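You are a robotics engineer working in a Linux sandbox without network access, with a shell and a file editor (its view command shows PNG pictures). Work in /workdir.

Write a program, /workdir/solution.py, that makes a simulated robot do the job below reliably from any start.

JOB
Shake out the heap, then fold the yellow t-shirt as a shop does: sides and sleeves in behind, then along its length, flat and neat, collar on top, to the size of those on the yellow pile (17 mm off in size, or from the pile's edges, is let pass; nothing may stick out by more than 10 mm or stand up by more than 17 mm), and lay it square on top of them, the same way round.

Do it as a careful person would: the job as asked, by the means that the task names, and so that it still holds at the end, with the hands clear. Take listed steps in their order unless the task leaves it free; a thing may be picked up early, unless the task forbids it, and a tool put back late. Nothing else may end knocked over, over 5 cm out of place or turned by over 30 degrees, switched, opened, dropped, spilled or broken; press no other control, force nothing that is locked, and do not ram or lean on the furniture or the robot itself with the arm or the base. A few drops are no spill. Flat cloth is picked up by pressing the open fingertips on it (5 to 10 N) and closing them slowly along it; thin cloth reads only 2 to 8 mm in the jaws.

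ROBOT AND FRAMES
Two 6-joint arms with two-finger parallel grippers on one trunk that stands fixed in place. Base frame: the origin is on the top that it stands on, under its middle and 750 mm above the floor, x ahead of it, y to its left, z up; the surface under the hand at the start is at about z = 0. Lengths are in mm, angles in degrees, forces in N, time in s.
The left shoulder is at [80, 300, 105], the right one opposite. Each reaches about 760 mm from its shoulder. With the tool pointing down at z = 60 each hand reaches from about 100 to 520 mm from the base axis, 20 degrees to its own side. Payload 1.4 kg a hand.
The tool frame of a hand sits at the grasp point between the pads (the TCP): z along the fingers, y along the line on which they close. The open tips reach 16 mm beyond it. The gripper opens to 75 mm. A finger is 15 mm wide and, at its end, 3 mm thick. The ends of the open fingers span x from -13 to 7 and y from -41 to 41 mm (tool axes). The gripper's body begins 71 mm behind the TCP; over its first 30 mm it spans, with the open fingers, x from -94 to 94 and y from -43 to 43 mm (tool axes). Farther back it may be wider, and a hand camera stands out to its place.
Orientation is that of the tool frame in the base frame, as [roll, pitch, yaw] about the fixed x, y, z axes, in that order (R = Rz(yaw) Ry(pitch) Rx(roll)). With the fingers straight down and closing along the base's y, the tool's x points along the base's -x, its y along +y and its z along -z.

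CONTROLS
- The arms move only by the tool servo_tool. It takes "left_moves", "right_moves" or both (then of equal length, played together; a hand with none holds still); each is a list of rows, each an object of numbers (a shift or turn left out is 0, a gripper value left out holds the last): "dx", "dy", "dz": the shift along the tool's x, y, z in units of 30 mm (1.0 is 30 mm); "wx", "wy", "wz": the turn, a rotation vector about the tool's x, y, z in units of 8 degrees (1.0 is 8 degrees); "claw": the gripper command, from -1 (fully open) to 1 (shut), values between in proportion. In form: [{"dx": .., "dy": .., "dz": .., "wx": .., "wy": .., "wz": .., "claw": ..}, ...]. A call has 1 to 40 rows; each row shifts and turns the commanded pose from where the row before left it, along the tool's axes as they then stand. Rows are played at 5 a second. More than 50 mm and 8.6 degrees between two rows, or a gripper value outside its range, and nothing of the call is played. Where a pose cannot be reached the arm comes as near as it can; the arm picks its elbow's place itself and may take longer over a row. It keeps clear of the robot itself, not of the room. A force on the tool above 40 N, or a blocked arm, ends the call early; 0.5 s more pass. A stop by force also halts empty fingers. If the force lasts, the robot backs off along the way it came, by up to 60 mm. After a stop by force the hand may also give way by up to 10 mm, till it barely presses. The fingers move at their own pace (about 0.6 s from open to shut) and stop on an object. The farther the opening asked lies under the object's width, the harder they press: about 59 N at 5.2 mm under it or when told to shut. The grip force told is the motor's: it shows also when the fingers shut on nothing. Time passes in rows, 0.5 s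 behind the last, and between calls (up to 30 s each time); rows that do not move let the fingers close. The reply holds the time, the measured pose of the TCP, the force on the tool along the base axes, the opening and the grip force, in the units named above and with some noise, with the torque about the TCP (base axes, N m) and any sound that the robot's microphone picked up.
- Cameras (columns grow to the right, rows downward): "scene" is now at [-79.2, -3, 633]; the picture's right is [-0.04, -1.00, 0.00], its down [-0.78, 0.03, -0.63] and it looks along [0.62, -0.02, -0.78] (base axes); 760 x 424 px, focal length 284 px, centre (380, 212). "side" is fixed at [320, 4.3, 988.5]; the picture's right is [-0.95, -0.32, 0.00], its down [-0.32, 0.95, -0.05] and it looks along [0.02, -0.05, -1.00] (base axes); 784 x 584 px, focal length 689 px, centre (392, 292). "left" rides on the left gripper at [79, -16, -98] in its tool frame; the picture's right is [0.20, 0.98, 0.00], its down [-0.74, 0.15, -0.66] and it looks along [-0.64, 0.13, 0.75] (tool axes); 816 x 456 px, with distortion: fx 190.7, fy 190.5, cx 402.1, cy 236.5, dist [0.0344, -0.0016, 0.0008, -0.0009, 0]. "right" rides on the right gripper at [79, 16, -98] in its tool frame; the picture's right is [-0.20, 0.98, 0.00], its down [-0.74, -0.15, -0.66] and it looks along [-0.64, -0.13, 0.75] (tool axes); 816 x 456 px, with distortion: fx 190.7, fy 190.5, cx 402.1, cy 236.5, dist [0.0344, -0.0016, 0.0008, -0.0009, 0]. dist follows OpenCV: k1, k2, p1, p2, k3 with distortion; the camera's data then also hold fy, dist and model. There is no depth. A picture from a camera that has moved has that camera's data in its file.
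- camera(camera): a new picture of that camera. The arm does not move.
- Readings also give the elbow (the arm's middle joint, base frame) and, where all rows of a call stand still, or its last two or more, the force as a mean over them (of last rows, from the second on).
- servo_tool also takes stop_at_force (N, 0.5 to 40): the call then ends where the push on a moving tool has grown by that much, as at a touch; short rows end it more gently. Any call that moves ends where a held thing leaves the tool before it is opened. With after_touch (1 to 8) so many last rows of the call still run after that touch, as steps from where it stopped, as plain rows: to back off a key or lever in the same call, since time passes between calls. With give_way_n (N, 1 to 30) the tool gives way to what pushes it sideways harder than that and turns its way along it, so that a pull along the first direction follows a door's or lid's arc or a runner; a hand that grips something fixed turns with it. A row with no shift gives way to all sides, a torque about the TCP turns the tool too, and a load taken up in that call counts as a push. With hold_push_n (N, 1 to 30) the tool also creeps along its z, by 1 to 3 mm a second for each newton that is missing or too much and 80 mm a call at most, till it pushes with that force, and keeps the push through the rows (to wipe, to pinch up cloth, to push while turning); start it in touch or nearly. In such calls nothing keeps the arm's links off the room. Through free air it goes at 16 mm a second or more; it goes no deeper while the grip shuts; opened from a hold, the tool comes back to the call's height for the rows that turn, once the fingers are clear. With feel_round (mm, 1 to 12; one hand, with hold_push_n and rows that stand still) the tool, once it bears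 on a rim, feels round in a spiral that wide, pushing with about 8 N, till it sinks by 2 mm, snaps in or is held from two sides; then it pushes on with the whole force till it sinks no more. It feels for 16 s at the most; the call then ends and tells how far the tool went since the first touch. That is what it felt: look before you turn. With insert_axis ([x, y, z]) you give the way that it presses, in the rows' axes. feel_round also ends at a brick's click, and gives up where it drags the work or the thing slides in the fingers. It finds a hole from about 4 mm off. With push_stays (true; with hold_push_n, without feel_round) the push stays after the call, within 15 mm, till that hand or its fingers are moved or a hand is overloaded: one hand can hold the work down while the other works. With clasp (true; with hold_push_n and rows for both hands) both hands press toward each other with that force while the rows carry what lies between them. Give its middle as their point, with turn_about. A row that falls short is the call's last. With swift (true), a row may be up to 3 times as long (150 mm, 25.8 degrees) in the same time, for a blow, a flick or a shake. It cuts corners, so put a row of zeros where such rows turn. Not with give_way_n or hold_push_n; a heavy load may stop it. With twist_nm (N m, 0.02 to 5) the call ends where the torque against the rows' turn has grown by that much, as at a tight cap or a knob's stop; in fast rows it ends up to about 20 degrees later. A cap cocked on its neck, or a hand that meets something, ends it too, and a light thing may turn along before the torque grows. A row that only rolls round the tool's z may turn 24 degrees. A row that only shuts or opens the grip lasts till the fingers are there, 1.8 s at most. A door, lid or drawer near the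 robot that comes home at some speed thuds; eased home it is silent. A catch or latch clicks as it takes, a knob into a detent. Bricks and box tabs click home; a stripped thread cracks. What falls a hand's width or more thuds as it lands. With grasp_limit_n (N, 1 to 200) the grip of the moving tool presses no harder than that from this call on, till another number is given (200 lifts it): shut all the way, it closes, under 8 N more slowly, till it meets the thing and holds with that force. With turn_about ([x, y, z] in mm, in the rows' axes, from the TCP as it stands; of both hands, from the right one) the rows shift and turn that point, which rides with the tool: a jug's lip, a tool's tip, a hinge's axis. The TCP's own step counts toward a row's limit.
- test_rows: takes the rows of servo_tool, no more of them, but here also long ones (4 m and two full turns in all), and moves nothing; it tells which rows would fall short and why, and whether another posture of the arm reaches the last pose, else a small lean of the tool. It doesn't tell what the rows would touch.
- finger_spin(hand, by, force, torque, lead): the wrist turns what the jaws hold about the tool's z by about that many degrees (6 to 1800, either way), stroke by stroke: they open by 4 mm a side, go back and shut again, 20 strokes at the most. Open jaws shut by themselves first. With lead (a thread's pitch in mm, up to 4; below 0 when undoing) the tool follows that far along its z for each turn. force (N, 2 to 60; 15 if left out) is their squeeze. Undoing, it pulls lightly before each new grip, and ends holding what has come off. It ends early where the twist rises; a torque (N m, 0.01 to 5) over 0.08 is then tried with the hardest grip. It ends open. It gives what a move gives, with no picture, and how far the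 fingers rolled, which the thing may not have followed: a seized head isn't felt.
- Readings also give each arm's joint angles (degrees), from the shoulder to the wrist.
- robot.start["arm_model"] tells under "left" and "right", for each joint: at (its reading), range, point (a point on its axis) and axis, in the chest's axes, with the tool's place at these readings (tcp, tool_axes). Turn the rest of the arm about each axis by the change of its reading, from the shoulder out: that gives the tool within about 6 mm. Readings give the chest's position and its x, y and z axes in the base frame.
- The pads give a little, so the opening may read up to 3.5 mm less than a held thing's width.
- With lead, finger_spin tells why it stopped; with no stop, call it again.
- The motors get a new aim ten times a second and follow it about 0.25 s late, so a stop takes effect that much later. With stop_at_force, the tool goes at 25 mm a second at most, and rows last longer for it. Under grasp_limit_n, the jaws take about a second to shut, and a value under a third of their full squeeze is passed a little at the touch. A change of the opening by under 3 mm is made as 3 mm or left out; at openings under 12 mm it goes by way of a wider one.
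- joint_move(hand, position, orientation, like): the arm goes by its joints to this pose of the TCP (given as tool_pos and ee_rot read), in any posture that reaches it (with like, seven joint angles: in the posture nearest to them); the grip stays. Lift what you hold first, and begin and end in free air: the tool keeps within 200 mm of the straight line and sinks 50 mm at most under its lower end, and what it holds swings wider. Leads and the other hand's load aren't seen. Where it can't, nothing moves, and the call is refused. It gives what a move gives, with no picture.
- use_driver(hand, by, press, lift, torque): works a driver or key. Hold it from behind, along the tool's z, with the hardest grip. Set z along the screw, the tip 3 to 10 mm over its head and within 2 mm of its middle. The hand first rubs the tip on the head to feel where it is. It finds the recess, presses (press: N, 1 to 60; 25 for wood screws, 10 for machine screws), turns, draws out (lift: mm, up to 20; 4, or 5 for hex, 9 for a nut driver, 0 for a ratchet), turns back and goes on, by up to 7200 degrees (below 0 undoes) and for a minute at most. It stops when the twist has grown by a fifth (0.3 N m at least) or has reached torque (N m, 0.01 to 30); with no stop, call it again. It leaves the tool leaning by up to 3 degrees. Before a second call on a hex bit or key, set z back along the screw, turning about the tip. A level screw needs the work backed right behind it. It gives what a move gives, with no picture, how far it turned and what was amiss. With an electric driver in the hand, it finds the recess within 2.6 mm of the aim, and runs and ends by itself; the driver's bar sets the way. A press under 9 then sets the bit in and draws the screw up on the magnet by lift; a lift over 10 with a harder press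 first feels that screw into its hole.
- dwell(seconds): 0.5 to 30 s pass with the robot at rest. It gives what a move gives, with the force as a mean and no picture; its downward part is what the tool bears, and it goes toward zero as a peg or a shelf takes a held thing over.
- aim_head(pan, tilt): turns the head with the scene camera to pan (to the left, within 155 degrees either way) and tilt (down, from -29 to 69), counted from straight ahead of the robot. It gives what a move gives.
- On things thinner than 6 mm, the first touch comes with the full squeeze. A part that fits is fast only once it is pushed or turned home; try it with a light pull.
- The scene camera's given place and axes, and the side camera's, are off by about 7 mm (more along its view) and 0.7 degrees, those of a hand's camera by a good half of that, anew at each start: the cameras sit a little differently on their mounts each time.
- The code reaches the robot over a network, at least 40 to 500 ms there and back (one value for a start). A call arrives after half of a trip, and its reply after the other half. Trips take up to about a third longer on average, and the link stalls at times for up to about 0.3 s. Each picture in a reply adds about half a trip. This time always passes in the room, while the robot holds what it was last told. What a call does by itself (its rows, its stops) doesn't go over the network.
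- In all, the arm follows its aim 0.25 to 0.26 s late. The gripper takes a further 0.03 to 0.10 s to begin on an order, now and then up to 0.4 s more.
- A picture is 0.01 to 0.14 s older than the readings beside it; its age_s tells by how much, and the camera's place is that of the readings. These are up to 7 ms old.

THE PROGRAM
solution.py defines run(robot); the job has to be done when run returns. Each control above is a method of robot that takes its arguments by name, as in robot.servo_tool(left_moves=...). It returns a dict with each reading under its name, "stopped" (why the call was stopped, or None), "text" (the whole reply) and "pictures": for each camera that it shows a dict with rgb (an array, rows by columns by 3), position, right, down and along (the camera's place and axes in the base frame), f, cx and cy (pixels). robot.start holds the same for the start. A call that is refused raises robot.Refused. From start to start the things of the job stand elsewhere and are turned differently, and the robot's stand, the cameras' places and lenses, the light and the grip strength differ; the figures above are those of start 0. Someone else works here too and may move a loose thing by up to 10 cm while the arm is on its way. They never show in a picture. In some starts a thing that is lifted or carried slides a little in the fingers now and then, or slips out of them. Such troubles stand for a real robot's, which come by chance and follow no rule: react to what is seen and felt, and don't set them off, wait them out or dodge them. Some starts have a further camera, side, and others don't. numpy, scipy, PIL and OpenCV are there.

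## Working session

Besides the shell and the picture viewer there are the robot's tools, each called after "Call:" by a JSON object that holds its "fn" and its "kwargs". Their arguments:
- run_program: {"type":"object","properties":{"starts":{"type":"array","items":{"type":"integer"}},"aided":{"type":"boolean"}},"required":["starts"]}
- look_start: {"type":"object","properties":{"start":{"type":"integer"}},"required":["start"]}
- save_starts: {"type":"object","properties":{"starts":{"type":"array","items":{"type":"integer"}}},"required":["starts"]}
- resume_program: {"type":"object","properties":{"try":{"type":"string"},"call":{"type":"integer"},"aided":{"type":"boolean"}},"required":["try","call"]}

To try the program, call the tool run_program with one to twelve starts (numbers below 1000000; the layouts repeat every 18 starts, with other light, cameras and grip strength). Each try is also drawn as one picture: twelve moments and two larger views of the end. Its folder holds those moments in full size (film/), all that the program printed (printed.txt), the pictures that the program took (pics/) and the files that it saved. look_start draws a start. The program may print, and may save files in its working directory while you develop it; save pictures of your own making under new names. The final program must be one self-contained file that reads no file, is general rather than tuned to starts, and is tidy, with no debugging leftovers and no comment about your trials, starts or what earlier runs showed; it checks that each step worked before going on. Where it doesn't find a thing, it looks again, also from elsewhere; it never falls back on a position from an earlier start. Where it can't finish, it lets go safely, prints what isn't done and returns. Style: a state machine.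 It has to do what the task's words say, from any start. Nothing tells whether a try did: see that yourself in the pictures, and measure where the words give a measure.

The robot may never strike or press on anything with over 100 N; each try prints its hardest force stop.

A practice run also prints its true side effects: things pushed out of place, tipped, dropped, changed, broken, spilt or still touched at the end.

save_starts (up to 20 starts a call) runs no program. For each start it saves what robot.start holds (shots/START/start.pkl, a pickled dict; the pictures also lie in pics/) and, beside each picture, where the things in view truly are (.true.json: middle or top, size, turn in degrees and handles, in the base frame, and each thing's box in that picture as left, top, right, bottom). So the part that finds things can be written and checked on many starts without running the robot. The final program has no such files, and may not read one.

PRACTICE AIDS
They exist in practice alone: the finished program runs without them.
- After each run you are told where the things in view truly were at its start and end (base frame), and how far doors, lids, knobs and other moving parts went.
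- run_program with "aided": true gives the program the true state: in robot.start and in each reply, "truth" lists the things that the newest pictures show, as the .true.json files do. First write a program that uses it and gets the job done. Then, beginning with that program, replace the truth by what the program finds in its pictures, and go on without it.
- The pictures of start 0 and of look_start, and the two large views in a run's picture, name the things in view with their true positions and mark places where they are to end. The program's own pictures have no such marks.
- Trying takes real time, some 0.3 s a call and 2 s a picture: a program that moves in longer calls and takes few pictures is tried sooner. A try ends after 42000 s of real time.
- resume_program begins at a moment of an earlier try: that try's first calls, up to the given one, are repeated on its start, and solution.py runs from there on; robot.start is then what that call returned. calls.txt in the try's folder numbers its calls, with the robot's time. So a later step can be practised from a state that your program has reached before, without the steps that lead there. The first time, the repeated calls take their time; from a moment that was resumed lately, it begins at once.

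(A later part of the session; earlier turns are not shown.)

```bash
cd /workdir && ls && cat src/a_arm.py && cat src/b_motion.py && cat devx.py
```

```text
__pycache__
dev.py
devx.py
fitballs.py
kin.py
montage.py
pics
probe.py
runs
shots
solution.py
src
start0
v
vis.py
"""Shakes out a heaped t-shirt, folds it as a shop does and lays it on the pile of folded ones."""
import cv2
import numpy as np
from scipy import ndimage, optimize
from scipy.spatial.transform import Rotation

# ------------------------------------------------------------------ geometry

UP = np.array([0.0, 0.0, 1.0])


def unit(v):
    v = np.asarray(v, float)
    return v / np.maximum(np.linalg.norm(v, axis=-1, keepdims=True), 1e-9)


def direction(degrees):
    return np.array([np.cos(np.radians(degrees)), np.sin(np.radians(degrees))])


def bearing(v):
    return float(np.degrees(np.arctan2(v[1], v[0])))


def wrap(degrees):
    return (degrees + 180.0) % 360.0 - 180.0


def at(xy, z):
    return np.array([xy[0], xy[1], z], float)


def turn2(degrees):
    c, s = direction(degrees)
    return np.array([[c, -s], [s, c]])


def rotation(vectors):
    """Rotation matrices for an array of rotation vectors in degrees."""
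    vectors = np.asarray(vectors, float)
    return Rotation.from_rotvec(vectors.reshape(-1, 3), degrees=True).as_matrix().reshape(vectors.shape + (3,))


def rotation_vector(matrices):
    return Rotation.from_matrix(matrices).as_rotvec(degrees=True)


def attitude(heading, lean=0.0, toward=None):
    """A hand's attitude: the swing of its fingertips from straight down (x, y), and its heading.

    The fingers close across the heading, and the hand's camera rides behind it."""
    return np.append(lean * direction(heading if toward is None else toward), heading)


def tool_frame(swing, heading):
    nil = np.zeros_like(swing[..., 0])
    lean = rotation(np.stack([swing[..., 1], -swing[..., 0], nil], -1))
    return lean @ (rotation(np.asarray(heading)[..., None] * UP) * [-1, 1, -1])


def attitude_of(frame):
    z = frame[:, 2]
    swing = unit(z[:2]) * np.degrees(np.arccos(np.clip(-z[2], -1, 1)))
    return np.append(swing, bearing(-tool_frame(swing, 0.0).T[0] @ frame[:, :2] * [-1, -1]))


# ------------------------------------------------------------------ the arms

HANDS = ("left", "right")
SIDE = {"left": 1.0, "right": -1.0}
OTHER = {"left": "right", "right": "left"}
UPPER_ARM, FOREARM, FOREARM_BEND, WRIST, HAND, HAND_OFFSET = 264.0, 252.2, 13.8, 74.0, 166.3, 44.0
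JOINT_RANGE = np.array([[-148, 148], [-88, 118], [2, 175], [-88, 88], [-88, 88], [-118, 118]], float)
TIP = 16.0
# Balls (x, y, z, radius) that cover the gripper and its camera, in the left tool's frame.
HAND_BALLS = np.array([[-4, 0, 8, 10], [-8, 53, -36, 11], [-12, -52, -28, 14], [-82, 46, -57, 11],
                       [-85, -51, -60, 12], [-45, 0, -140, 30], [90, -20, -103, 10], [29, -10, -120, 8]], float)
# Radii of the balls on the wrist, its motor, the forearm's end, the forearm, the elbow and the upper arm.
ARM_RADII = np.array([41, 41, 56, 30, 46, 62, 43, 43], float)
BALL_RADII = np.concatenate([HAND_BALLS[:, 3], ARM_RADII])


def shoulder(hand):
    return np.array([60.0, 300.0 * SIDE[hand], 105.0])


def solve_arm(hand, pos, rot):
    """For arrays of tool poses: the room left to the joint limits, and the balls that cover the arm."""
    x, z = rot[..., 0], rot[..., 2]
    base = shoulder(hand)
    wrist = pos - HAND * z - HAND_OFFSET * x
    w = wrist - base
    out = unit(w * [1, 1, 0])
    across = np.stack([-out[..., 1], out[..., 0], out[..., 2]], -1)
    pitch = np.arctan2((z * out).sum(-1), z[..., 2])
    pitch = np.where(pitch < -np.pi / 2, pitch + 2 * np.pi, pitch)
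    sin, cos = np.sin(pitch)[..., None], np.cos(pitch)[..., None]
    r = (w * out).sum(-1) - 20.0 - WRIST * sin[..., 0]
    h = w[..., 2] - WRIST * cos[..., 0]
    span = np.hypot(r, h)
    bend = np.arccos(np.clip((span ** 2 - UPPER_ARM ** 2 - FOREARM ** 2) / (2 * UPPER_ARM * FOREARM), -1, 1))
    lift = np.arctan2(r, h) - np.arctan2(FOREARM * np.sin(bend), UPPER_ARM + FOREARM * np.cos(bend))
    unrolled = cos * out - sin * UP
    roll = np.arctan2((np.cross(unrolled, x) * z).sum(-1), (unrolled * x).sum(-1))
    joints = np.degrees(np.stack([np.arctan2(out[..., 1], out[..., 0]), lift, bend, pitch - lift - bend,
                                  np.arcsin(np.clip((z * across).sum(-1), -1, 1)), roll], -1))
    joints += [0, 0, FOREARM_BEND, -FOREARM_BEND, 0, 0]
    slack = np.minimum(joints - JOINT_RANGE[:, 0], JOINT_RANGE[:, 1] - joints).min(-1)
    slack = np.minimum(slack, (UPPER_ARM + FOREARM - span) / 2)
    root = base + 20.0 * out
    elbow = root + UPPER_ARM * (np.sin(lift)[..., None] * out + np.cos(lift)[..., None] * UP)
    knuckle = wrist - WRIST * (sin * out + cos * UP)
    local = HAND_BALLS[:, :3] * [1, SIDE[hand], 1]
    on_hand = pos[..., None, :] + local @ np.swapaxes(rot, -1, -2)
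    on_arm = np.stack([wrist, wrist - 62 * unrolled, knuckle, (2 * knuckle + elbow) / 3, (knuckle + 2 * elbow) / 3,
                       elbow, (2 * elbow + root) / 3, (elbow + 2 * root) / 3], -2)
    return slack, np.concatenate([on_hand, on_arm], -2)


def body_gap(hand, balls):
    """Distance of an arm from the head's post, the arms' bases and plates, and its own upper arm."""
    n = len(HAND_BALLS)
    x, y, z = balls[..., 0], balls[..., 1], balls[..., 2]
    post = np.minimum(np.hypot(x + 0.3 * z, y) - 34, np.sqrt(x * x + y * y + np.maximum(z - 71, 0) ** 2) - 48)
    ahead, above = (x - 60) ** 2, np.maximum(z - 95, 0) ** 2
    plates = np.sqrt(ahead + np.maximum(abs(abs(y) - 300) - 87, 0) ** 2 + z * z) - 68
    other = np.sqrt(ahead + (y + 300 * SIDE[hand]) ** 2 + above) - 73
    own = np.sqrt(ahead + (y - 300 * SIDE[hand]) ** 2 + above) - 73
    gap = (np.minimum(post, other) - BALL_RADII).min(-1)
    gap = np.minimum(gap, (np.minimum(own, plates) - BALL_RADII)[..., :n + 3].min(-1))
    return np.minimum(gap, ball_gap(balls[..., :n, :], balls[..., -3:, :], BALL_RADII[:n], BALL_RADII[-3:]))


def ball_gap(a, b, radii_a=BALL_RADII, radii_b=BALL_RADII):
    square = (a * a).sum(-1)[..., :, None] + (b * b).sum(-1)[..., None, :] - 2 * a @ np.swapaxes(b, -1, -2)
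    return (np.sqrt(np.maximum(square, 0)) - radii_a[:, None] - radii_b).min((-1, -2))


# ------------------------------------------------------------------ moving

OPEN_GAP = 75.0
EXTRA_LEAN = np.arange(-30.0, 116.0, 5.0)
EXTRA_TWIST = np.arange(-48.0, 49.0, 8.0)
SLACK_WANTED, GAP_WANTED = 7.0, 18.0


class Trouble(Exception):
    """A step did not work; the state machine looks afresh."""


class Goal:
    """Where a hand is to be at the end of a leg. What is None stays; a firm attitude is not to be bent."""

    def __init__(self, pos=None, att=None, gap=None, firm=False):
        self.pos, self.att, self.gap, self.firm = pos, att, gap, firm


class Leg:
    """A straight piece of a move, for one or both hands, at so many mm a row."""

    def __init__(self, goals, pace=46.0, rows=1):
        self.goals, self.pace, self.rows = goals, pace, rows


def radial(hand, pos):
    return unit(np.asarray(pos)[..., :2] - shoulder(hand)[:2])


class Arms:
    """Plans and plays moves in the base frame, and keeps track of the commanded poses."""

    def __init__(self, robot):
        self.robot = robot
        self.reading = robot.start
        self.pos, self.att = {}, {}
        self.gap = {hand: OPEN_GAP if self.opening(hand) > 20 else 0.0 for hand in HANDS}
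        self.walls = []
        for hand in HANDS:
            self.adopt_reading(hand)

    def tcp(self, hand):
        return np.array(self.reading[hand + "_tool_pos"], float)

    def frame(self, hand):
        return Rotation.from_euler("xyz", self.reading[hand + "_ee_rot"], degrees=True).as_matrix()

    def opening(self, hand):
        return self.reading[hand + "_finger_gap"]

    def balls(self, hand):
        return solve_arm(hand, self.tcp(hand), self.frame(hand))[1]

    def adopt_reading(self, hand):
        self.pos[hand], self.att[hand] = self.tcp(hand), attitude_of(self.frame(hand))

    def strain(self, hand, pos, frame, other=None):
        """How far poses fall short of the wanted room to the joint limits, the robot and the room; 0 is fine."""
        slack, balls = solve_arm(hand, pos, frame)
        gap = body_gap(hand, balls)
        if other is not None:
            gap = np.minimum(gap, ball_gap(balls, other))
        gap = np.minimum(gap, (balls[..., 3:, 2] - BALL_RADII[3:]).min(-1))
        for normal, offset in self.walls:
            gap = np.minimum(gap, (offset - balls[..., :2] @ normal - BALL_RADII).min(-1))
        return np.maximum(np.maximum((SLACK_WANTED - slack) / SLACK_WANTED, (GAP_WANTED - gap) / GAP_WANTED), 0)

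    def sample(self, legs, start):
        """Cuts legs into short steps: for each hand the positions, the attitudes wished and their firmness."""
        hands = [hand for hand in HANDS if any(hand in leg.goals for leg in legs)]
        track = {hand: [np.concatenate([*start[hand], [1.0]])] for hand in hands}
        ends = []
        for leg in legs:
            last, new = {hand: track[hand][-1] for hand in hands}, {}
            for hand in hands:
                goal = leg.goals.get(hand, Goal(firm=last[hand][6] > 0))
                new[hand] = np.concatenate([last[hand][:3] if goal.pos is None else goal.pos,
                                            last[hand][3:6] if goal.att is None else goal.att, [float(goal.firm)]])
                was, now = (bearing(radial(hand, row[:3])) for row in (last[hand], new[hand]))
                new[hand][5] = last[hand][5] + wrap(now - was) + wrap(new[hand][5] - now) - wrap(last[hand][5] - was)
            steps = int(max(max(np.linalg.norm(new[hand][:3] - last[hand][:3]) / 14,
                                np.linalg.norm(new[hand][3:6] - last[hand][3:6]) / 7) for hand in hands)) + 1
            for hand in hands:
                rows = np.linspace(last[hand], new[hand], steps + 1)[1:]
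                rows[:-1, 6] = min(last[hand][6], new[hand][6]) if len(ends) else 0.0
                track[hand].extend(rows)
            ends.append(len(track[hands[0]]) - 1)
        return {hand: np.array(rows) for hand, rows in track.items()}, ends

    def ease(self, hand, track, other):
        """Leans and twists the hand along a track, as little as will keep the arm clear."""
        pos, att = track[:, :3], track[:, 3:6]
        if self.strain(hand, pos, tool_frame(att[:, :2], att[:, 2]), other)[1:].max() == 0:
            return att
        out = radial(hand, pos)
        swing = att[:, None, None, :2] + EXTRA_LEAN[:, None, None] * out[:, None, None, :]
        frames = tool_frame(swing, att[:, None, None, 2] + EXTRA_TWIST).astype(np.float32)
        strain = self.strain(hand, pos[:, None, None, :], frames, None if other is None else other[:, None, None])
        bent = (EXTRA_LEAN[:, None] / 40) ** 2 + (EXTRA_TWIST / 25) ** 2
        cost = 40 * strain + 60 * strain ** 2 + bent * (1 + 3000 * track[:, 6, None, None])
        total, moves = cost[0] + 1e6 * bent, []
        shifts = [(i, j) for i in (0, -1, 1) for j in (0, -1, 1)]
        for step_cost in cost[1:]:
            padded = np.pad(total, 1, constant_values=1e12)
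            options = np.stack([padded[1 + i:1 + i + bent.shape[0], 1 + j:1 + j + bent.shape[1]]
                                + 0.3 * (abs(i) + abs(j)) for i, j in shifts])
            moves.append(options.argmin(0))
            total = options.min(0) + step_cost
        cells = [np.array(np.unravel_index(total.argmin(), total.shape))]
        for move in moves[::-1]:
            cells.append(cells[-1] + shifts[move[tuple(cells[-1])]])
        cells = np.array(cells[::-1])
        extra = np.stack([EXTRA_LEAN[cells[:, 0]], EXTRA_TWIST[cells[:, 1]]], -1)
        loose = np.flatnonzero(track[:-1, 6] == 0)
        extra[loose] = (extra[loose - 1] + 2 * extra[loose] + extra[loose + 1]) / 4
        return att + np.column_stack([extra[:, :1] * out, extra[:, 1]])

    def plan(self, legs, start=None):
        """Returns the tracks of the hands that move, the steps at which the legs end, and the worst strain."""
        start = start or {hand: (self.pos[hand], self.att[hand]) for hand in HANDS}
        tracks, ends = self.sample(legs, start)

        def arm_along(hand):
            if hand not in tracks:
                pos, att = start[hand]
                return np.repeat(solve_arm(hand, pos, tool_frame(att[:2], att[2]))[1][None], ends[-1] + 1, 0)
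            track = tracks[hand]
            return solve_arm(hand, track[:, :3], tool_frame(track[:, 3:5], track[:, 5]))[1]

        for order, hand in enumerate(tracks):
            other = None if order == 0 and len(tracks) == 2 else arm_along(OTHER[hand])
            tracks[hand][:, 3:6] = self.ease(hand, tracks[hand], other)
        worst = 0.0
        for hand, track in tracks.items():
            strain = self.strain(hand, track[:, :3], tool_frame(track[:, 3:5], track[:, 5]), arm_along(OTHER[hand]))
            worst = max(worst, float(np.where(strain > strain[0], strain, np.minimum(strain, 0.9))[1:].max()))
        return tracks, ends, worst

    def move(self, legs, **options):
        tracks, ends, strain = self.plan(legs)
        if strain > 1.3:
            raise Trouble("no clear way for the arm")
        rows = {hand: [] for hand in tracks}
        first = 0
        for leg, last in zip(legs, ends):
            effort = np.max([np.maximum(np.linalg.norm(np.diff(track[first:last + 1, :3], axis=0), axis=1) / leg.pace,
                                        np.linalg.norm(np.diff(track[first:last + 1, 3:6], axis=0), axis=1) / 8.2)
                             for track in tracks.values()], 0)
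            clock = np.concatenate([[0], np.cumsum(effort + 1e-6)])
            count = max(leg.rows, int(np.ceil(clock[-1] - 1e-3)))
            for hand, track in tracks.items():
                goal = leg.goals.get(hand, Goal())
                gaps = np.linspace(self.gap[hand], self.gap[hand] if goal.gap is None else goal.gap, count + 1)[1:]
                for moment, gap in zip(np.linspace(0, clock[-1], count + 1)[1:], gaps):
                    pose = np.array([np.interp(moment, clock, track[first:last + 1, k]) for k in range(6)])
                    rows[hand].append(self.row_to(hand, pose[:3], pose[3:], gap))
            first = last
        self.play(rows, **options)

    def row_to(self, hand, pos, att, gap):
        frame = tool_frame(self.att[hand][:2], self.att[hand][2])
        shift = frame.T @ (pos - self.pos[hand]) / 30.0
        turn = rotation_vector(frame.T @ tool_frame(att[:2], att[2])) / 8.0
        self.pos[hand], self.att[hand], self.gap[hand] = pos, att, gap
        values = [*shift, *turn, 1.0 - 2.0 * gap / OPEN_GAP]
        return {key: float(value) for key, value in zip(("dx", "dy", "dz", "wx", "wy", "wz", "claw"), values)}

    def play(self, rows, **options):
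        count = len(next(iter(rows.values())))
        for first in range(0, count, 40):
            moves = {hand + "_moves": part[first:first + 40] for hand, part in rows.items()}
            self.reading = self.robot.servo_tool(**moves, **options)
            if self.reading["stopped"]:
                break
        pressing = {hand: self.pos[hand][2] < self.tcp(hand)[2] and self.pos[hand][2] < 70 for hand in rows}
        astray = [hand for hand in rows
                  if np.linalg.norm(self.tcp(hand) - self.pos[hand]) > (45 if pressing[hand] else 28)]
        if self.reading["stopped"] or astray:
            for hand in rows:
                self.adopt_reading(hand)
                self.gap[hand] = self.opening(hand) if self.opening(hand) > 18 else 0.0
            raise Trouble("a move ended short of its goal")
import time, os, builtins, glob, pickle
for _f in sorted(glob.glob('/workdir/src/[a-b]_*.py')): exec(compile(open(_f).read(),_f,'exec'))
np.set_printoptions(precision=1, suppress=True, linewidth=200)
def log(*a):
    with open('log.txt','a') as f: builtins.print(*a,file=f)
def variant(): return int(os.getcwd().split('start')[-1].split('_')[0])
def I(v): return np.round(v).astype(int).tolist()
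class Spy:
    """logs every call of the robot"""
    def __init__(s,robot): s._r=robot; s.start=robot.start; s.Refused=robot.Refused; s.t0=time.time(); s.truth=robot.start.get('truth'); s.tag=''; s.arms=None; s.n=0
    def shirt(s):
        for t in s.truth or []:
            if t['name']=='yellow t-shirt': return t
    def __getattr__(s,name):
        f=getattr(s._r,name)
        def g(**k):
            r=f(**k); s.n+=1
            if r.get('truth'): s.truth=r['truth']
            o=f"#{s.n} [{time.time()-s.t0:.0f}s t={r.get('t','')}] {name} {k.get('camera','')}{s.tag} {r['stopped'] or ''}"; s.tag=''
            if name=='servo_tool':
                for h in HANDS:
                    if h+'_moves' in k:
                        p=np.array(r[h+'_tool_pos']); o+=f" | {h[0]}{len(k[h+'_moves'])} {I(p)}"+(f" e{I(p-s.arms.pos[h])} a{I(s.arms.att[h])}" if s.arms else '')+f" F{I(r[h+'_wrist_force'])} g{r[h+'_finger_gap']}/{r[h+'_grip_force']:.0f}"
                ex=[l for l in r['text'].split('\n') if not l.startswith(('t:','left_','right_','chest','head pan','left joints allow','right joints allow'))]
                if ex: o+="\n   >> "+" / ".join(ex)[:400]
            t=s.shirt()
            if t and name=='camera': o+=f" {I(t['own_corners'])} n{I(t['neck'])} open {t['lies_open']} top {t['top_z']}"
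            log(o); return r
        return g
```

```bash
cd /workdir && cat dev.py && cat vis.py && cat montage.py && ls runs && cat runs/005_start26/calls.txt && cat runs/005_start26/log.txt | tail -50
```

```text
import numpy as np, time, pickle, os
from scipy.spatial.transform import Rotation as Rot, Slerp
from kin import *
np.set_printoptions(precision=1, suppress=True, linewidth=200)
HANDS=("left","right")
import builtins
def print(*a):
    with open('log.txt','a') as f: builtins.print(*a,file=f)
class Dev:
    def __init__(s, robot):
        s.r=robot; s.last=robot.start; s.t0=time.time()
        s.cmd={h:s.meas(h) for h in HANDS}
        s.claw={h:(-1.0 if s.last[h+"_finger_gap"]>40 else 1.0) for h in HANDS}
    def meas(s,h): return np.array(s.last[h+"_tool_pos"],float), rpy(s.last[h+"_ee_rot"])
    def log(s,tag=""):
        L=s.last
        o=f"[{time.time()-s.t0:4.0f}s t={L['t']}] {tag} {L['stopped'] or ''}"
        for h in HANDS:
            p,R=s.meas(h)
            o+=f" | {h[0]} {p.round().astype(int).tolist()} e{(p-s.cmd[h][0]).round().astype(int).tolist()} F{np.round(L[h+'_wrist_force']).astype(int).tolist()} g{L[h+'_finger_gap']}/{L[h+'_grip_force']:.0f}"
        ex=[l for l in L['text'].split('\n') if not l.startswith(('t:','left_','right_','chest','head pan','left joints allow','right joints allow'))]
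        if ex: o+="\n   >> "+" / ".join(ex)[:500]
        t=s.shirt()
        if t: o+=f"\n      {np.array(t['own_corners']).astype(int).tolist()} n{np.array(t['neck']).astype(int).tolist()} open {t['lies_open']} top {t['top_z']}"
        print(o)
    def truth(s):
        t=s.last.get('truth') or []
        return t.get('things',[]) if isinstance(t,dict) else t
    def rows(s,h,poses):
        p0,R0=s.cmd[h]; out=[]
        for p,R,c in poses:
            d=R0.T@(p-p0)/30; w=np.degrees(Rot.from_matrix(R0.T@R).as_rotvec())/8
            out.append(dict(dx=float(d[0]),dy=float(d[1]),dz=float(d[2]),wx=float(w[0]),wy=float(w[1]),wz=float(w[2]),claw=float(c)))
            p0,R0=p,R
        s.cmd[h]=(p0,R0); s.claw[h]=poses[-1][2]
        return out
    def play(s,paths,tag="",**kw):
        n=len(next(iter(paths.values())))
        for i in range(0,n,40):
            s.last=s.r.servo_tool(**{h+"_moves":s.rows(h,P[i:i+40]) for h,P in paths.items()},**kw)
            if s.last['stopped']: break
        s.log(tag); return s.last
    def go(s,*segs,step=40,turn=8,tag="",**kw):
        """each seg: dict(left=(p,R,claw), right=..., n=rows)"""
        hs=[h for h in HANDS if any(h in g for g in segs)]
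        cur={h:(s.cmd[h][0],s.cmd[h][1],s.claw[h]) for h in hs}; paths={h:[] for h in hs}
        for g in segs:
            tgt={}
            for h in hs:
                t=list(g.get(h,()))+[None]*3
                tgt[h]=tuple(cur[h][i] if t[i] is None else (np.array(t[i],float) if i<2 else t[i]) for i in range(3))
            n=g.get('n') or max(1,*[int(np.ceil(max(np.linalg.norm(tgt[h][0]-cur[h][0])/step,np.degrees(Rot.from_matrix(cur[h][1].T@tgt[h][1]).magnitude())/turn))) for h in hs])
            for h in hs:
                rv=Rot.from_matrix(cur[h][1].T@tgt[h][1]).as_rotvec()
                for k in range(1,n+1):
                    f=k/n; P=(cur[h][0]+f*(tgt[h][0]-cur[h][0]),cur[h][1]@Rot.from_rotvec(rv*f).as_matrix(),cur[h][2]+f*(tgt[h][2]-cur[h][2]))
                    q,m=ik(h,P[0],P[1])
                    if m<0: print("!! limit",h,P[0],q,m)
                    paths[h].append(P)
            cur=tgt
        return s.play(paths,tag,**kw)
    def cam(s,name):
        r=s.r.camera(camera=name)
        if 'truth' in r: s.last['truth']=r['truth']
        return r['pictures'][name]
    def shirt(s):
        for t in s.truth():
            if t['name']=='yellow t-shirt': return t
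    def sync(s,h):
        s.cmd[h]=(s.meas(h)[0],s.cmd[h][1])
    def az(s,h,p):
        v=np.array(p[:2])-base_of(h)[:2]; return np.degrees(np.arctan2(v[1],v[0]))
    def pose(s,h,p,roll=0,mintilt=0,margin=6):
        for t in range(mintilt,125,2):
            R=tool(s.az(h,p),t,roll)
            if ik(h,p,R)[1]>margin: return (np.array(p,float),R)
        print("!! no pose",h,p); return (np.array(p,float),tool(s.az(h,p),100,roll))
    def via(s,h,p,n,roll=0,mintilt=0):
        p0=s.cmd[h][0]
        return [s.pose(h,p0+(np.array(p)-p0)*k/n,roll,mintilt) for k in range(1,n+1)]
    def pinch_segs(s,hands,depth=16,nclose=4,lift=45,z=17):
        """hands: {h:(xy,R,claw)}"""
        S=[{h:([*xy,z+50],R,c) for h,(xy,R,c) in hands.items()},
           dict(n=2,**{h:([*xy,z+4],) for h,(xy,R,c) in hands.items()}),
           dict(n=2,**{h:([*xy,z-depth+1],) for h,(xy,R,c) in hands.items()}),
           dict(n=nclose,**{h:([*xy,z-depth-1],None,1) for h,(xy,R,c) in hands.items()}),
           dict(n=2,**{h:([*xy,z-depth],) for h,(xy,R,c) in hands.items()})]
        return S
    def head(s,pan,tilt):
        s.last=s.r.aim_head(pan=pan,tilt=tilt)
def variant():
    return int(os.getcwd().split('start')[-1].split('_')[0])

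import numpy as np, cv2, json, glob
def load(f):
    p=json.load(open(f[:-4]+'.json')); p={k:(np.array(v) if isinstance(v,list) else v) for k,v in p.items()}
    p['rgb']=cv2.imread(f)[:,:,::-1].copy(); return p
def project(p,P):
    d=np.asarray(P,float)-p['position']; z=d@p['along']; z=np.where(z>1,z,np.nan)
    x=d@p['right']/z; y=d@p['down']/z
    if 'dist' in p:
        k1,k2,p1,p2,k3=p['dist']; r2=x*x+y*y; s=1+k1*r2+k2*r2*r2
        s=np.where(r2<9,s,np.nan)
        x,y=x*s+2*p1*x*y+p2*(r2+2*x*x), y*s+p1*(r2+2*y*y)+2*p2*x*y
    return np.stack([p['cx']+p['f']*x,p['cy']+p.get('fy',p['f'])*y],-1)
def top(p,x=(0,600),y=(-400,400),z=0,s=1.0,grid=True,marks=()):
    X,Y=np.meshgrid(np.arange(x[1],x[0],-s),np.arange(y[1],y[0],-s),indexing='ij')
    uv=np.nan_to_num(project(p,np.stack([X,Y,np.full_like(X,z,dtype=float)],-1)),nan=-100).astype(np.float32)
    im=cv2.remap(p['rgb'][:,:,::-1],uv[...,0],uv[...,1],cv2.INTER_CUBIC)
    if grid:
        for gx in range(int(np.ceil(x[0]/100))*100,x[1]+1,100):
            for gy in range(int(np.ceil(y[0]/100))*100,y[1]+1,100):
                cv2.drawMarker(im,(int((y[1]-gy)/s),int((x[1]-gx)/s)),(255,255,255) if gy else (255,255,0),0,7)
    for m in marks: cv2.circle(im,(int((y[1]-m[1])/s),int((x[1]-m[0])/s)),3,(255,0,255),-1)
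    return im
import sys, cv2, numpy as np
def montage(files, cols, w, out, labels=None):
    ims=[]
    for i,f in enumerate(files):
        im=cv2.imread(f) if isinstance(f,str) else f
        h=int(im.shape[0]*w/im.shape[1]); im=cv2.resize(im,(w,h),interpolation=cv2.INTER_AREA if w<im.shape[1] else cv2.INTER_CUBIC)
        lab=labels[i] if labels else (f[-30:] if isinstance(f,str) else str(i))
        cv2.putText(im,str(lab),(4,14),0,0.45,(0,0,0),3);cv2.putText(im,str(lab),(4,14),0,0.45,(255,255,255),1)
        ims.append(im)
    H=max(i.shape[0] for i in ims)
    ims=[np.pad(i,((0,H-i.shape[0]),(0,0),(0,0))) for i in ims]
    while len(ims)%cols: ims.append(np.zeros_like(ims[0]))
    cv2.imwrite(out,np.vstack([np.hstack(ims[i:i+cols]) for i in range(0,len(ims),cols)]))
if __name__=='__main__':
    montage(sys.argv[4:],int(sys.argv[2]),int(sys.argv[3]),sys.argv[1])
003_start0
004_start0
004_start18
004_start36
005_start1
005_start13
005_start16
005_start2
005_start20
005_start24
005_start25
005_start26
005_start6
005_start7
005_start8
005_start9
006_start10
006_start14
006_start3
007_start0
007_start18
007_start36
007_start54
1 5.3 s servo_tool
2 8.3 s servo_tool
3 9.7 s servo_tool
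4 11.0 s aim_head
5 11.1 s camera
6 13.6 s servo_tool
7 13.7 s camera
8 13.8 s camera
9 19.9 s servo_tool
10 23.5 s servo_tool
11 24.9 s servo_tool
12 25.0 s camera
13 27.8 s servo_tool
14 27.9 s camera
15 28.1 s camera
16 34.0 s servo_tool
17 37.3 s servo_tool
18 37.4 s camera
19 38.9 s servo_tool
20 39.0 s camera
21 42.0 s servo_tool
22 43.2 s aim_head
23 43.3 s camera
24 43.5 s camera
25 45.4 s servo_tool
26 50.6 s servo_tool
27 54.2 s servo_tool
28 55.4 s aim_head
29 55.5 s camera
30 57.0 s servo_tool
31 57.1 s camera
32 61.2 s servo_tool
33 64.0 s servo_tool
34 65.3 s aim_head
35 65.4 s camera
36 65.5 s camera
[ 133s t=11.0]   | l [334, 40, 494] e[4, 0, -6] F[1, -1, 0] g6.4/34 | r [330, -329, 199] e[0, 1, -1] F[0, -1, 0] g74.9/0
      [[368, 42, 118], [378, -25, 219], [374, -31, 401], [336, -36, 312]] n[340, 24, 516] open 0.07 top 542.0
[ 168s t=13.6] lay  | l [331, 189, 252] e[1, -1, 0] F[1, -1, 1] g6.4/33 | r [330, -329, 199] e[0, 1, -1] F[0, 0, 1] g74.9/0
      [[317, 37, 3], [386, 97, 9], [376, 153, 123], [329, 124, 53]] n[356, 174, 263] open 0.17 top 278.0
[ 172s t=13.6]   | l [331, 189, 252] e[1, -1, 0] F[1, -1, 1] g6.4/33 | r [330, -329, 199] e[0, 1, -1] F[0, 0, 1] g74.9/0
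      [[317, 37, 3], [386, 97, 9], [374, 154, 123], [328, 125, 53]] n[356, 174, 263] open 0.17 top 278.0
[ 283s t=19.9] pinch  | l [325, 190, 247] e[-5, 0, -5] F[0, -1, -1] g6.4/34 | r [323, 61, 24] e[6, 14, 22] F[0, -1, 7] g3.8/47
      [[332, 46, 5], [389, 114, 11], [378, 170, 115], [353, 139, 39]] n[350, 175, 257] open 0.16 top 272.0
[ 350s t=23.5] lift2  | l [301, 329, 200] e[1, -1, 0] F[1, 0, 0] g74.6/0 | r [299, -50, 536] e[-1, 0, -4] F[0, 0, -4] g3.8/46
      [[306, -47, 533], [283, -69, 403], [375, 48, 146], [234, 43, 244]] n[368, -52, 148] open 0.13 top 564.0
[ 369s t=24.9] shake  | l [301, 329, 200] e[1, -1, 0] F[1, 0, 0] g74.6/0 | r [307, -43, 535] e[7, 7, -5] F[1, 0, -3] g3.8/46
      [[313, -41, 533], [279, -51, 403], [371, 7, 135], [263, 15, 229]] n[374, -69, 145] open 0.11 top 561.0
[ 372s t=24.9]   | l [301, 329, 200] e[1, -1, 0] F[1, 0, 0] g74.6/0 | r [307, -43, 535] e[7, 7, -5] F[1, 0, -3] g3.8/46
      [[313, -41, 533], [280, -63, 404], [379, 26, 136], [273, 26, 229]] n[384, -55, 145] open 0.11 top 561.0
[ 407s t=27.8] lay  | l [301, 329, 200] e[1, -1, 0] F[0, 0, 0] g74.6/0 | r [328, -187, 273] e[-2, 3, -1] F[2, 0, 4] g3.8/47
      [[334, -202, 263], [354, -225, 98], [389, 63, 1], [277, -14, 34]] n[401, -14, 6] open 0.23 top 284.0
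[ 411s t=27.8]   | l [301, 329, 200] e[1, -1, 0] F[0, 0, 0] g74.6/0 | r [328, -187, 273] e[-2, 3, -1] F[2, 0, 4] g3.8/47
      [[333, -202, 263], [340, -218, 98], [389, 63, 1], [279, -15, 35]] n[401, -14, 6] open 0.23 top 284.0
[ 499s t=34.0] pinch  | l [388, 48, 19] e[-1, -5, 18] F[-2, 0, 6] g4.8/56 | r [328, -188, 272] e[-2, 2, -2] F[1, 1, 1] g3.8/46
      [[334, -202, 262], [353, -210, 93], [382, 57, 12], [279, -13, 35]] n[406, -12, 2] open 0.22 top 284.0
[ 539s t=37.3] stretch  | l [399, 204, 414] e[-1, -11, -6] F[-1, -1, -4] g4.5/56 | r [397, -207, 414] e[-3, 8, -6] F[1, 2, 2] g3.8/46
      [[403, -218, 407], [456, -60, 312], [404, 203, 396], [402, -102, 109]] n[428, 135, 185] open 0.14 top 442.0
[ 540s t=37.3]   | l [399, 204, 414] e[-1, -11, -6] F[-1, -1, -4] g4.5/56 | r [397, -207, 414] e[-3, 8, -6] F[1, 2, 2] g3.8/46
      [[403, -218, 407], [452, -61, 311], [404, 203, 396], [402, -101, 109]] n[428, 135, 185] open 0.14 top 442.0
[ 557s t=38.9] shake  | l [400, 206, 419] e[0, -9, -1] F[0, -3, -1] g4.5/56 | r [400, -208, 421] e[0, 8, 1] F[-1, 2, -2] g3.8/46
      [[407, -219, 414], [482, -60, 333], [406, 205, 401], [389, -108, 118]] n[433, 134, 190] open 0.18 top 448.0
[ 558s t=38.9]   | l [400, 206, 419] e[0, -9, -1] F[0, -3, -1] g4.5/56 | r [400, -208, 421] e[0, 8, 1] F[-1, 2, -2] g3.8/46
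      [[407, -219, 413], [473, -60, 328], [406, 205, 401], [390, -104, 116]] n[431, 136, 189] open 0.16 top 447.0
[ 586s t=42.0] lay diag  | l [232, 203, 85] e[32, -2, 35] F[1, -2, 2] g4.5/56 | r [230, -202, 85] e[30, 3, 35] F[2, 0, 2] g3.8/46
      [[236, -219, 73], [329, -48, 18], [229, 211, 72], [413, -99, 1]] n[402, 146, 10] open 0.5 top 100.0
[ 598s t=43.2]   | l [232, 203, 85] e[32, -2, 35] F[0, -1, 0] g4.5/56 | r [230, -202, 85] e[30, 3, 35] F[1, 0, 0] g3.8/47
      [[236, -219, 73], [329, -48, 18], [229, 211, 72], [413, -99, 1]] n[402, 146, 10] open 0.5 top 100.0
[ 614s t=45.4] release  | l [233, 204, 85] e[33, -1, 35] F[1, 0, 0] g4.5/56 | r [220, -209, 171] e[20, -4, 31] F[-1, 0, -3] g48.3/0
      [[208, -224, 16], [326, -42, 19], [229, 212, 72], [413, -99, 1]] n[403, 147, 11] open 0.55 top 100.0
[ 653s t=50.6] pinch  | l [233, 204, 85] e[33, -1, 35] F[0, 0, 0] g4.5/56 | r [441, -108, 56] e[36, -9, 55] F[-1, 1, -1] g0.0/43
      [[208, -224, 16], [326, -42, 19], [229, 212, 72], [413, -99, 1]] n[403, 147, 11] open 0.55 top 100.0
[ 685s t=54.2] stretch  | l [413, 228, 483] e[-7, 24, 43] F[0, -1, 1] g4.5/56 | r [414, -230, 490] e[-6, -25, 50] F[-3, 1, -5] g0.0/43
      [[384, 196, 52], [443, 180, 215], [420, 228, 466], [503, 169, 63]] n[424, 283, 255] open 0.11 top 506.0
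[ 697s t=55.4]   | l [413, 228, 483] e[-7, 24, 43] F[-1, -1, -1] g4.5/57 | r [414, -230, 490] e[-6, -25, 50] F[0, 1, -1] g0.0/44
      [[386, 198, 52], [435, 180, 215], [420, 228, 466], [495, 171, 61]] n[416, 280, 255] open 0.11 top 506.0
[ 714s t=57.0] shake  | l [415, 230, 485] e[-5, 24, 45] F[0, 0, -2] g4.5/56 | r [415, -231, 492] e[-5, -26, 52] F[-1, 0, -2] g0.0/43
      [[390, 186, 55], [444, 183, 215], [422, 229, 468], [498, 202, 60]] n[399, 249, 253] open 0.1 top 508.0
[ 716s t=57.0]   | l [415, 230, 485] e[-5, 24, 45] F[0, 0, -2] g4.5/56 | r [415, -231, 492] e[-5, -26, 52] F[-1, 0, -2] g0.0/43
      [[397, 190, 52], [439, 182, 215], [422, 229, 468], [509, 196, 61]] n[392, 263, 256] open 0.1 top 508.0
[ 779s t=61.2] lay  | l [186, 176, 67] e[36, -4, 32] F[2, 0, 2] g4.5/56 | r [183, -177, 65] e[33, 3, 30] F[2, 1, 1] g0.0/43
      [[386, 190, 2], [412, 170, 3], [185, 190, 59], [494, 171, 1]] n[355, 256, 14] open 0.29 top 79.0
[ 794s t=64.0] away  | l [359, 342, 240] e[9, 12, 40] F[-3, 0, -5] g49.0/0 | r [358, -342, 239] e[8, -12, 39] F[-3, 2, -4] g48.6/0
      [[386, 190, 2], [412, 169, 3], [171, 193, 12], [494, 171, 1]] n[357, 256, 12] open 0.32 top 58.0
[ 797s t=65.3]   | l [360, 344, 241] e[10, 14, 41] F[-1, 0, -1] g49.0/0 | r [358, -342, 239] e[8, -12, 39] F[0, 1, -1] g48.6/0
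      [[386, 190, 2], [412, 169, 3], [171, 193, 12], [494, 171, 1]] n[357, 256, 12] open 0.32 top 58.0
```

View /workdir/start0/pics/000_side.png

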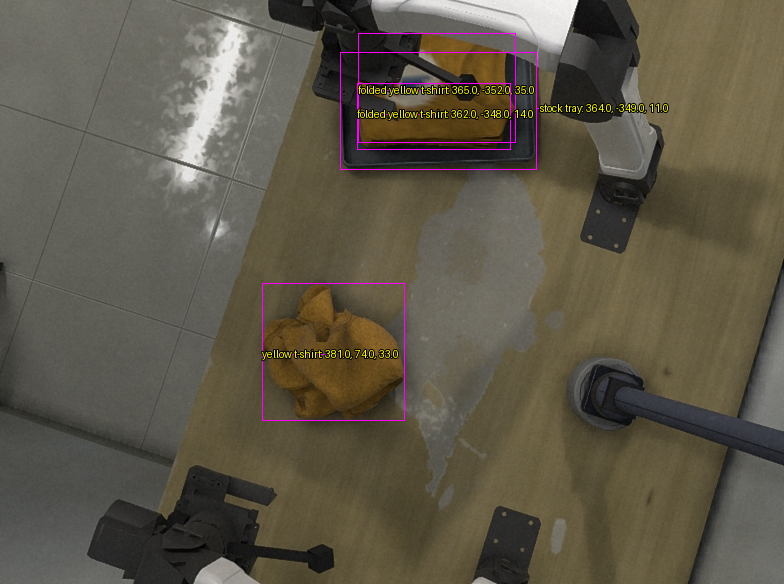

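```bash
cd /workdir && ls runs/005_start26 runs/005_start26/pics && cat shots/0/pics/*side.true.json && python3 montage.py v/a.png 2 760 runs/005_start26/pics/*02[0-4]*.png
```

```text
runs/005_start26:
calls.txt
film
film.png
log.txt
pics
printed.txt
solution.py

runs/005_start26/pics:
000_left.json
000_left.png
000_right.json
000_right.png
000_scene.json
000_scene.png
000_side.json
000_side.png
007_scene.json
007_scene.png
009_scene.json
009_scene.png
010_side.json
010_side.png
016_scene.json
016_scene.png
018_scene.json
018_scene.png
019_side.json
019_side.png
023_scene.json
023_scene.png
025_scene.json
025_scene.png
028_scene.json
028_scene.png
029_side.json
029_side.png
035_scene.json
035_scene.png
037_scene.json
037_scene.png
042_scene.json
042_scene.png
043_side.json
043_side.png
{"time_s": 0.0, "things": [{"name": "yellow t-shirt", "centre": [381.0, 74.0, 33.0], "corners": [[281.0, 60.0, 38.0], [436.0, -22.0, 3.0], [488.0, 85.0, 2.0], [403.0, 170.0, 3.0]], "top_z": 106.0, "own_corners": [[393.0, 96.0, 1.0], [394.0, 44.0, 2.0], [430.0, -3.0, 1.0], [323.0, 112.0, 1.0]], "lies_open": 0.18, "neck": [388.0, 49.0, 69.0], "box": [262, 283, 404, 420]}, {"name": "folded yellow t-shirt", "centre": [365.0, -352.0, 35.0], "size": [189.0, 229.0, 21.0], "yaw": 111.0, "tilt": 0, "foot_top_z": [25.0, 46.0], "box": [358, 33, 515, 142]}, {"name": "folded yellow t-shirt", "centre": [362.0, -348.0, 14.0], "size": [189.0, 229.0, 21.0], "yaw": 109.0, "tilt": 0, "foot_top_z": [2.0, 26.0], "box": [357, 83, 510, 149]}, {"name": "stock tray", "centre": [364.0, -349.0, 11.0], "size": [230.0, 280.0, 22.0], "yaw": 110.0, "tilt": 0, "foot_top_z": [0.0, 22.0], "box": [340, 52, 536, 169]}]}
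```

```bash
cd /workdir && python3 montage.py v/a.png 2 780 runs/005_start26/pics/025_scene.png runs/005_start26/pics/028_scene.png runs/005_start26/pics/029_side.png runs/005_start26/pics/019_side.png; cat runs/005_start26/solution.py
```

```text
import sys, os
sys.path.insert(0,'/workdir')
from dev import *
def run(robot):
    d=Dev(robot); v=variant()
    c=np.array(d.shirt()['centre']); g=np.array([c[0]-10,c[1]-10,78]); az=d.az('left',g)
    d.go(dict(left=([380,200,160],tool(-20,20)),right=([330,-330,200],tool(0,30))),dict(left=(g+[0,0,70],tool(az,20))),
         dict(left=(g,tool(az,10))),dict(left=(g-[0,0,2],None,1),n=3),dict(left=(g,),n=1),tag="grab")
    top=np.array([330,40,500.])
    def shake(tops,amp=100,k=2):
        segs=[]
        for i in range(k): segs+=[dict(n=1,**{h:(t-[0,0,amp],) for h,t in tops.items()}),dict(n=1,**{h:(t,) for h,t in tops.items()})]
        d.go(*segs,swift=True,tag="shake")
    d.go(dict(left=(g+[0,0,100],tool(az,35))),dict(left=(top,tool(-44,92))),step=48,tag="lift")
    shake(dict(left=top))
    d.head(0,45); d.cam('scene'); d.log()
    def layout(h,top,sgn):
        c=np.array(d.shirt()['own_corners']); k=int(np.argmin(c[:,2])); z0=top[2]-c[k,2]
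        p1=np.array([330,0,z0+5]); p2=np.array([330,sgn*190,z0-130])
        d.go({h:d.pose(h,p1,mintilt=70)},{h:d.pose(h,p2,mintilt=50)},tag="lay")
        d.cam('scene'); d.cam('side'); d.log()
        return k
    def pick(h,k,inward,nclose):
        low=np.array(d.shirt()['own_corners'][k]); xy=low[:2]+inward
        R=d.pose(h,[*xy,60],mintilt=5)[1]
        d.go(*d.pinch_segs({h:(xy,R,-0.3)},nclose=nclose),tag="pinch")
    k=layout('left',top,1)
    ncl=[2,4,6][v%3]
    pick('right',k,np.array([0,10]),ncl)
    top=np.array([300,-50,540.])
    d.go(dict(right=(d.cmd['right'][0]+[0,0,60],),left=(None,None,-1)),dict(right=([330,-20,200],tool(45,40)),left=([300,330,200],tool(0,30))),dict(right=(top,tool(46,100))),step=48,tag="lift2")
    shake(dict(right=top))
    d.cam('scene'); d.log()
    k2=layout('right',top,-1)
    pick('left',k2,np.array([0,-10]),ncl)
    L=np.array([400,215,420.]); Rr=np.array([400,-215,420.])
    d.go(dict(left=(d.cmd['left'][0]+[0,0,80],)),dict(left=d.pose('left',[380,150,250],mintilt=50),right=d.pose('right',[380,-200,330],mintilt=60)),dict(left=d.pose('left',L,mintilt=85),right=d.pose('right',Rr,mintilt=85)),tag="stretch")
    d.cam('scene'); d.log()
    shake(dict(left=L,right=Rr))
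    d.cam('scene'); d.log()
    d.go(dict(left=d.pose('left',[420,215,300],mintilt=60),right=d.pose('right',[420,-215,300],mintilt=60)),dict(left=d.pose('left',[200,205,50],mintilt=20),right=d.pose('right',[200,-205,50],mintilt=20)),tag="lay diag")
    d.head(0,55); d.cam('scene'); d.cam('side'); d.log()
    d.go(dict(right=(None,None,-0.3),n=1),dict(right=(d.cmd['right'][0]+[0,0,90],)),tag="release")
    k3=5-k2 if k2>1 else 2
    low=np.array(d.shirt()['own_corners'][k3])
    pick('right',k3,np.array([-8,0]),ncl)
    L=np.array([420,205,440.]); Rr=np.array([420,-205,440.])
    d.go(dict(right=(d.cmd['right'][0]+[0,0,80],)),dict(left=d.pose('left',[350,180,200],mintilt=50),right=d.pose('right',[380,-150,200],mintilt=50)),dict(left=d.pose('left',L,mintilt=85),right=d.pose('right',Rr,mintilt=85)),tag="stretch")
    d.head(0,45); d.cam('scene'); d.log()
    shake(dict(left=L,right=Rr))
    d.cam('scene'); d.log()
    d.go(dict(left=d.pose('left',[470,205,370],mintilt=75),right=d.pose('right',[470,-205,370],mintilt=75)),dict(left=d.pose('left',[200,180,60],mintilt=10),right=d.pose('right',[200,-180,60],mintilt=10)),dict(left=d.pose('left',[150,180,35]),right=d.pose('right',[150,-180,35])),tag="lay")
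    d.go(dict(left=(None,None,-0.3),right=(None,None,-0.3),n=1),dict(left=d.pose('left',[170,220,130],mintilt=15),right=d.pose('right',[170,-220,130],mintilt=15)),dict(left=([350,330,200],tool(5,30)),right=([350,-330,200],tool(-5,30))),tag="away")
    d.head(0,58); d.cam('scene'); d.cam('side'); d.log()
```

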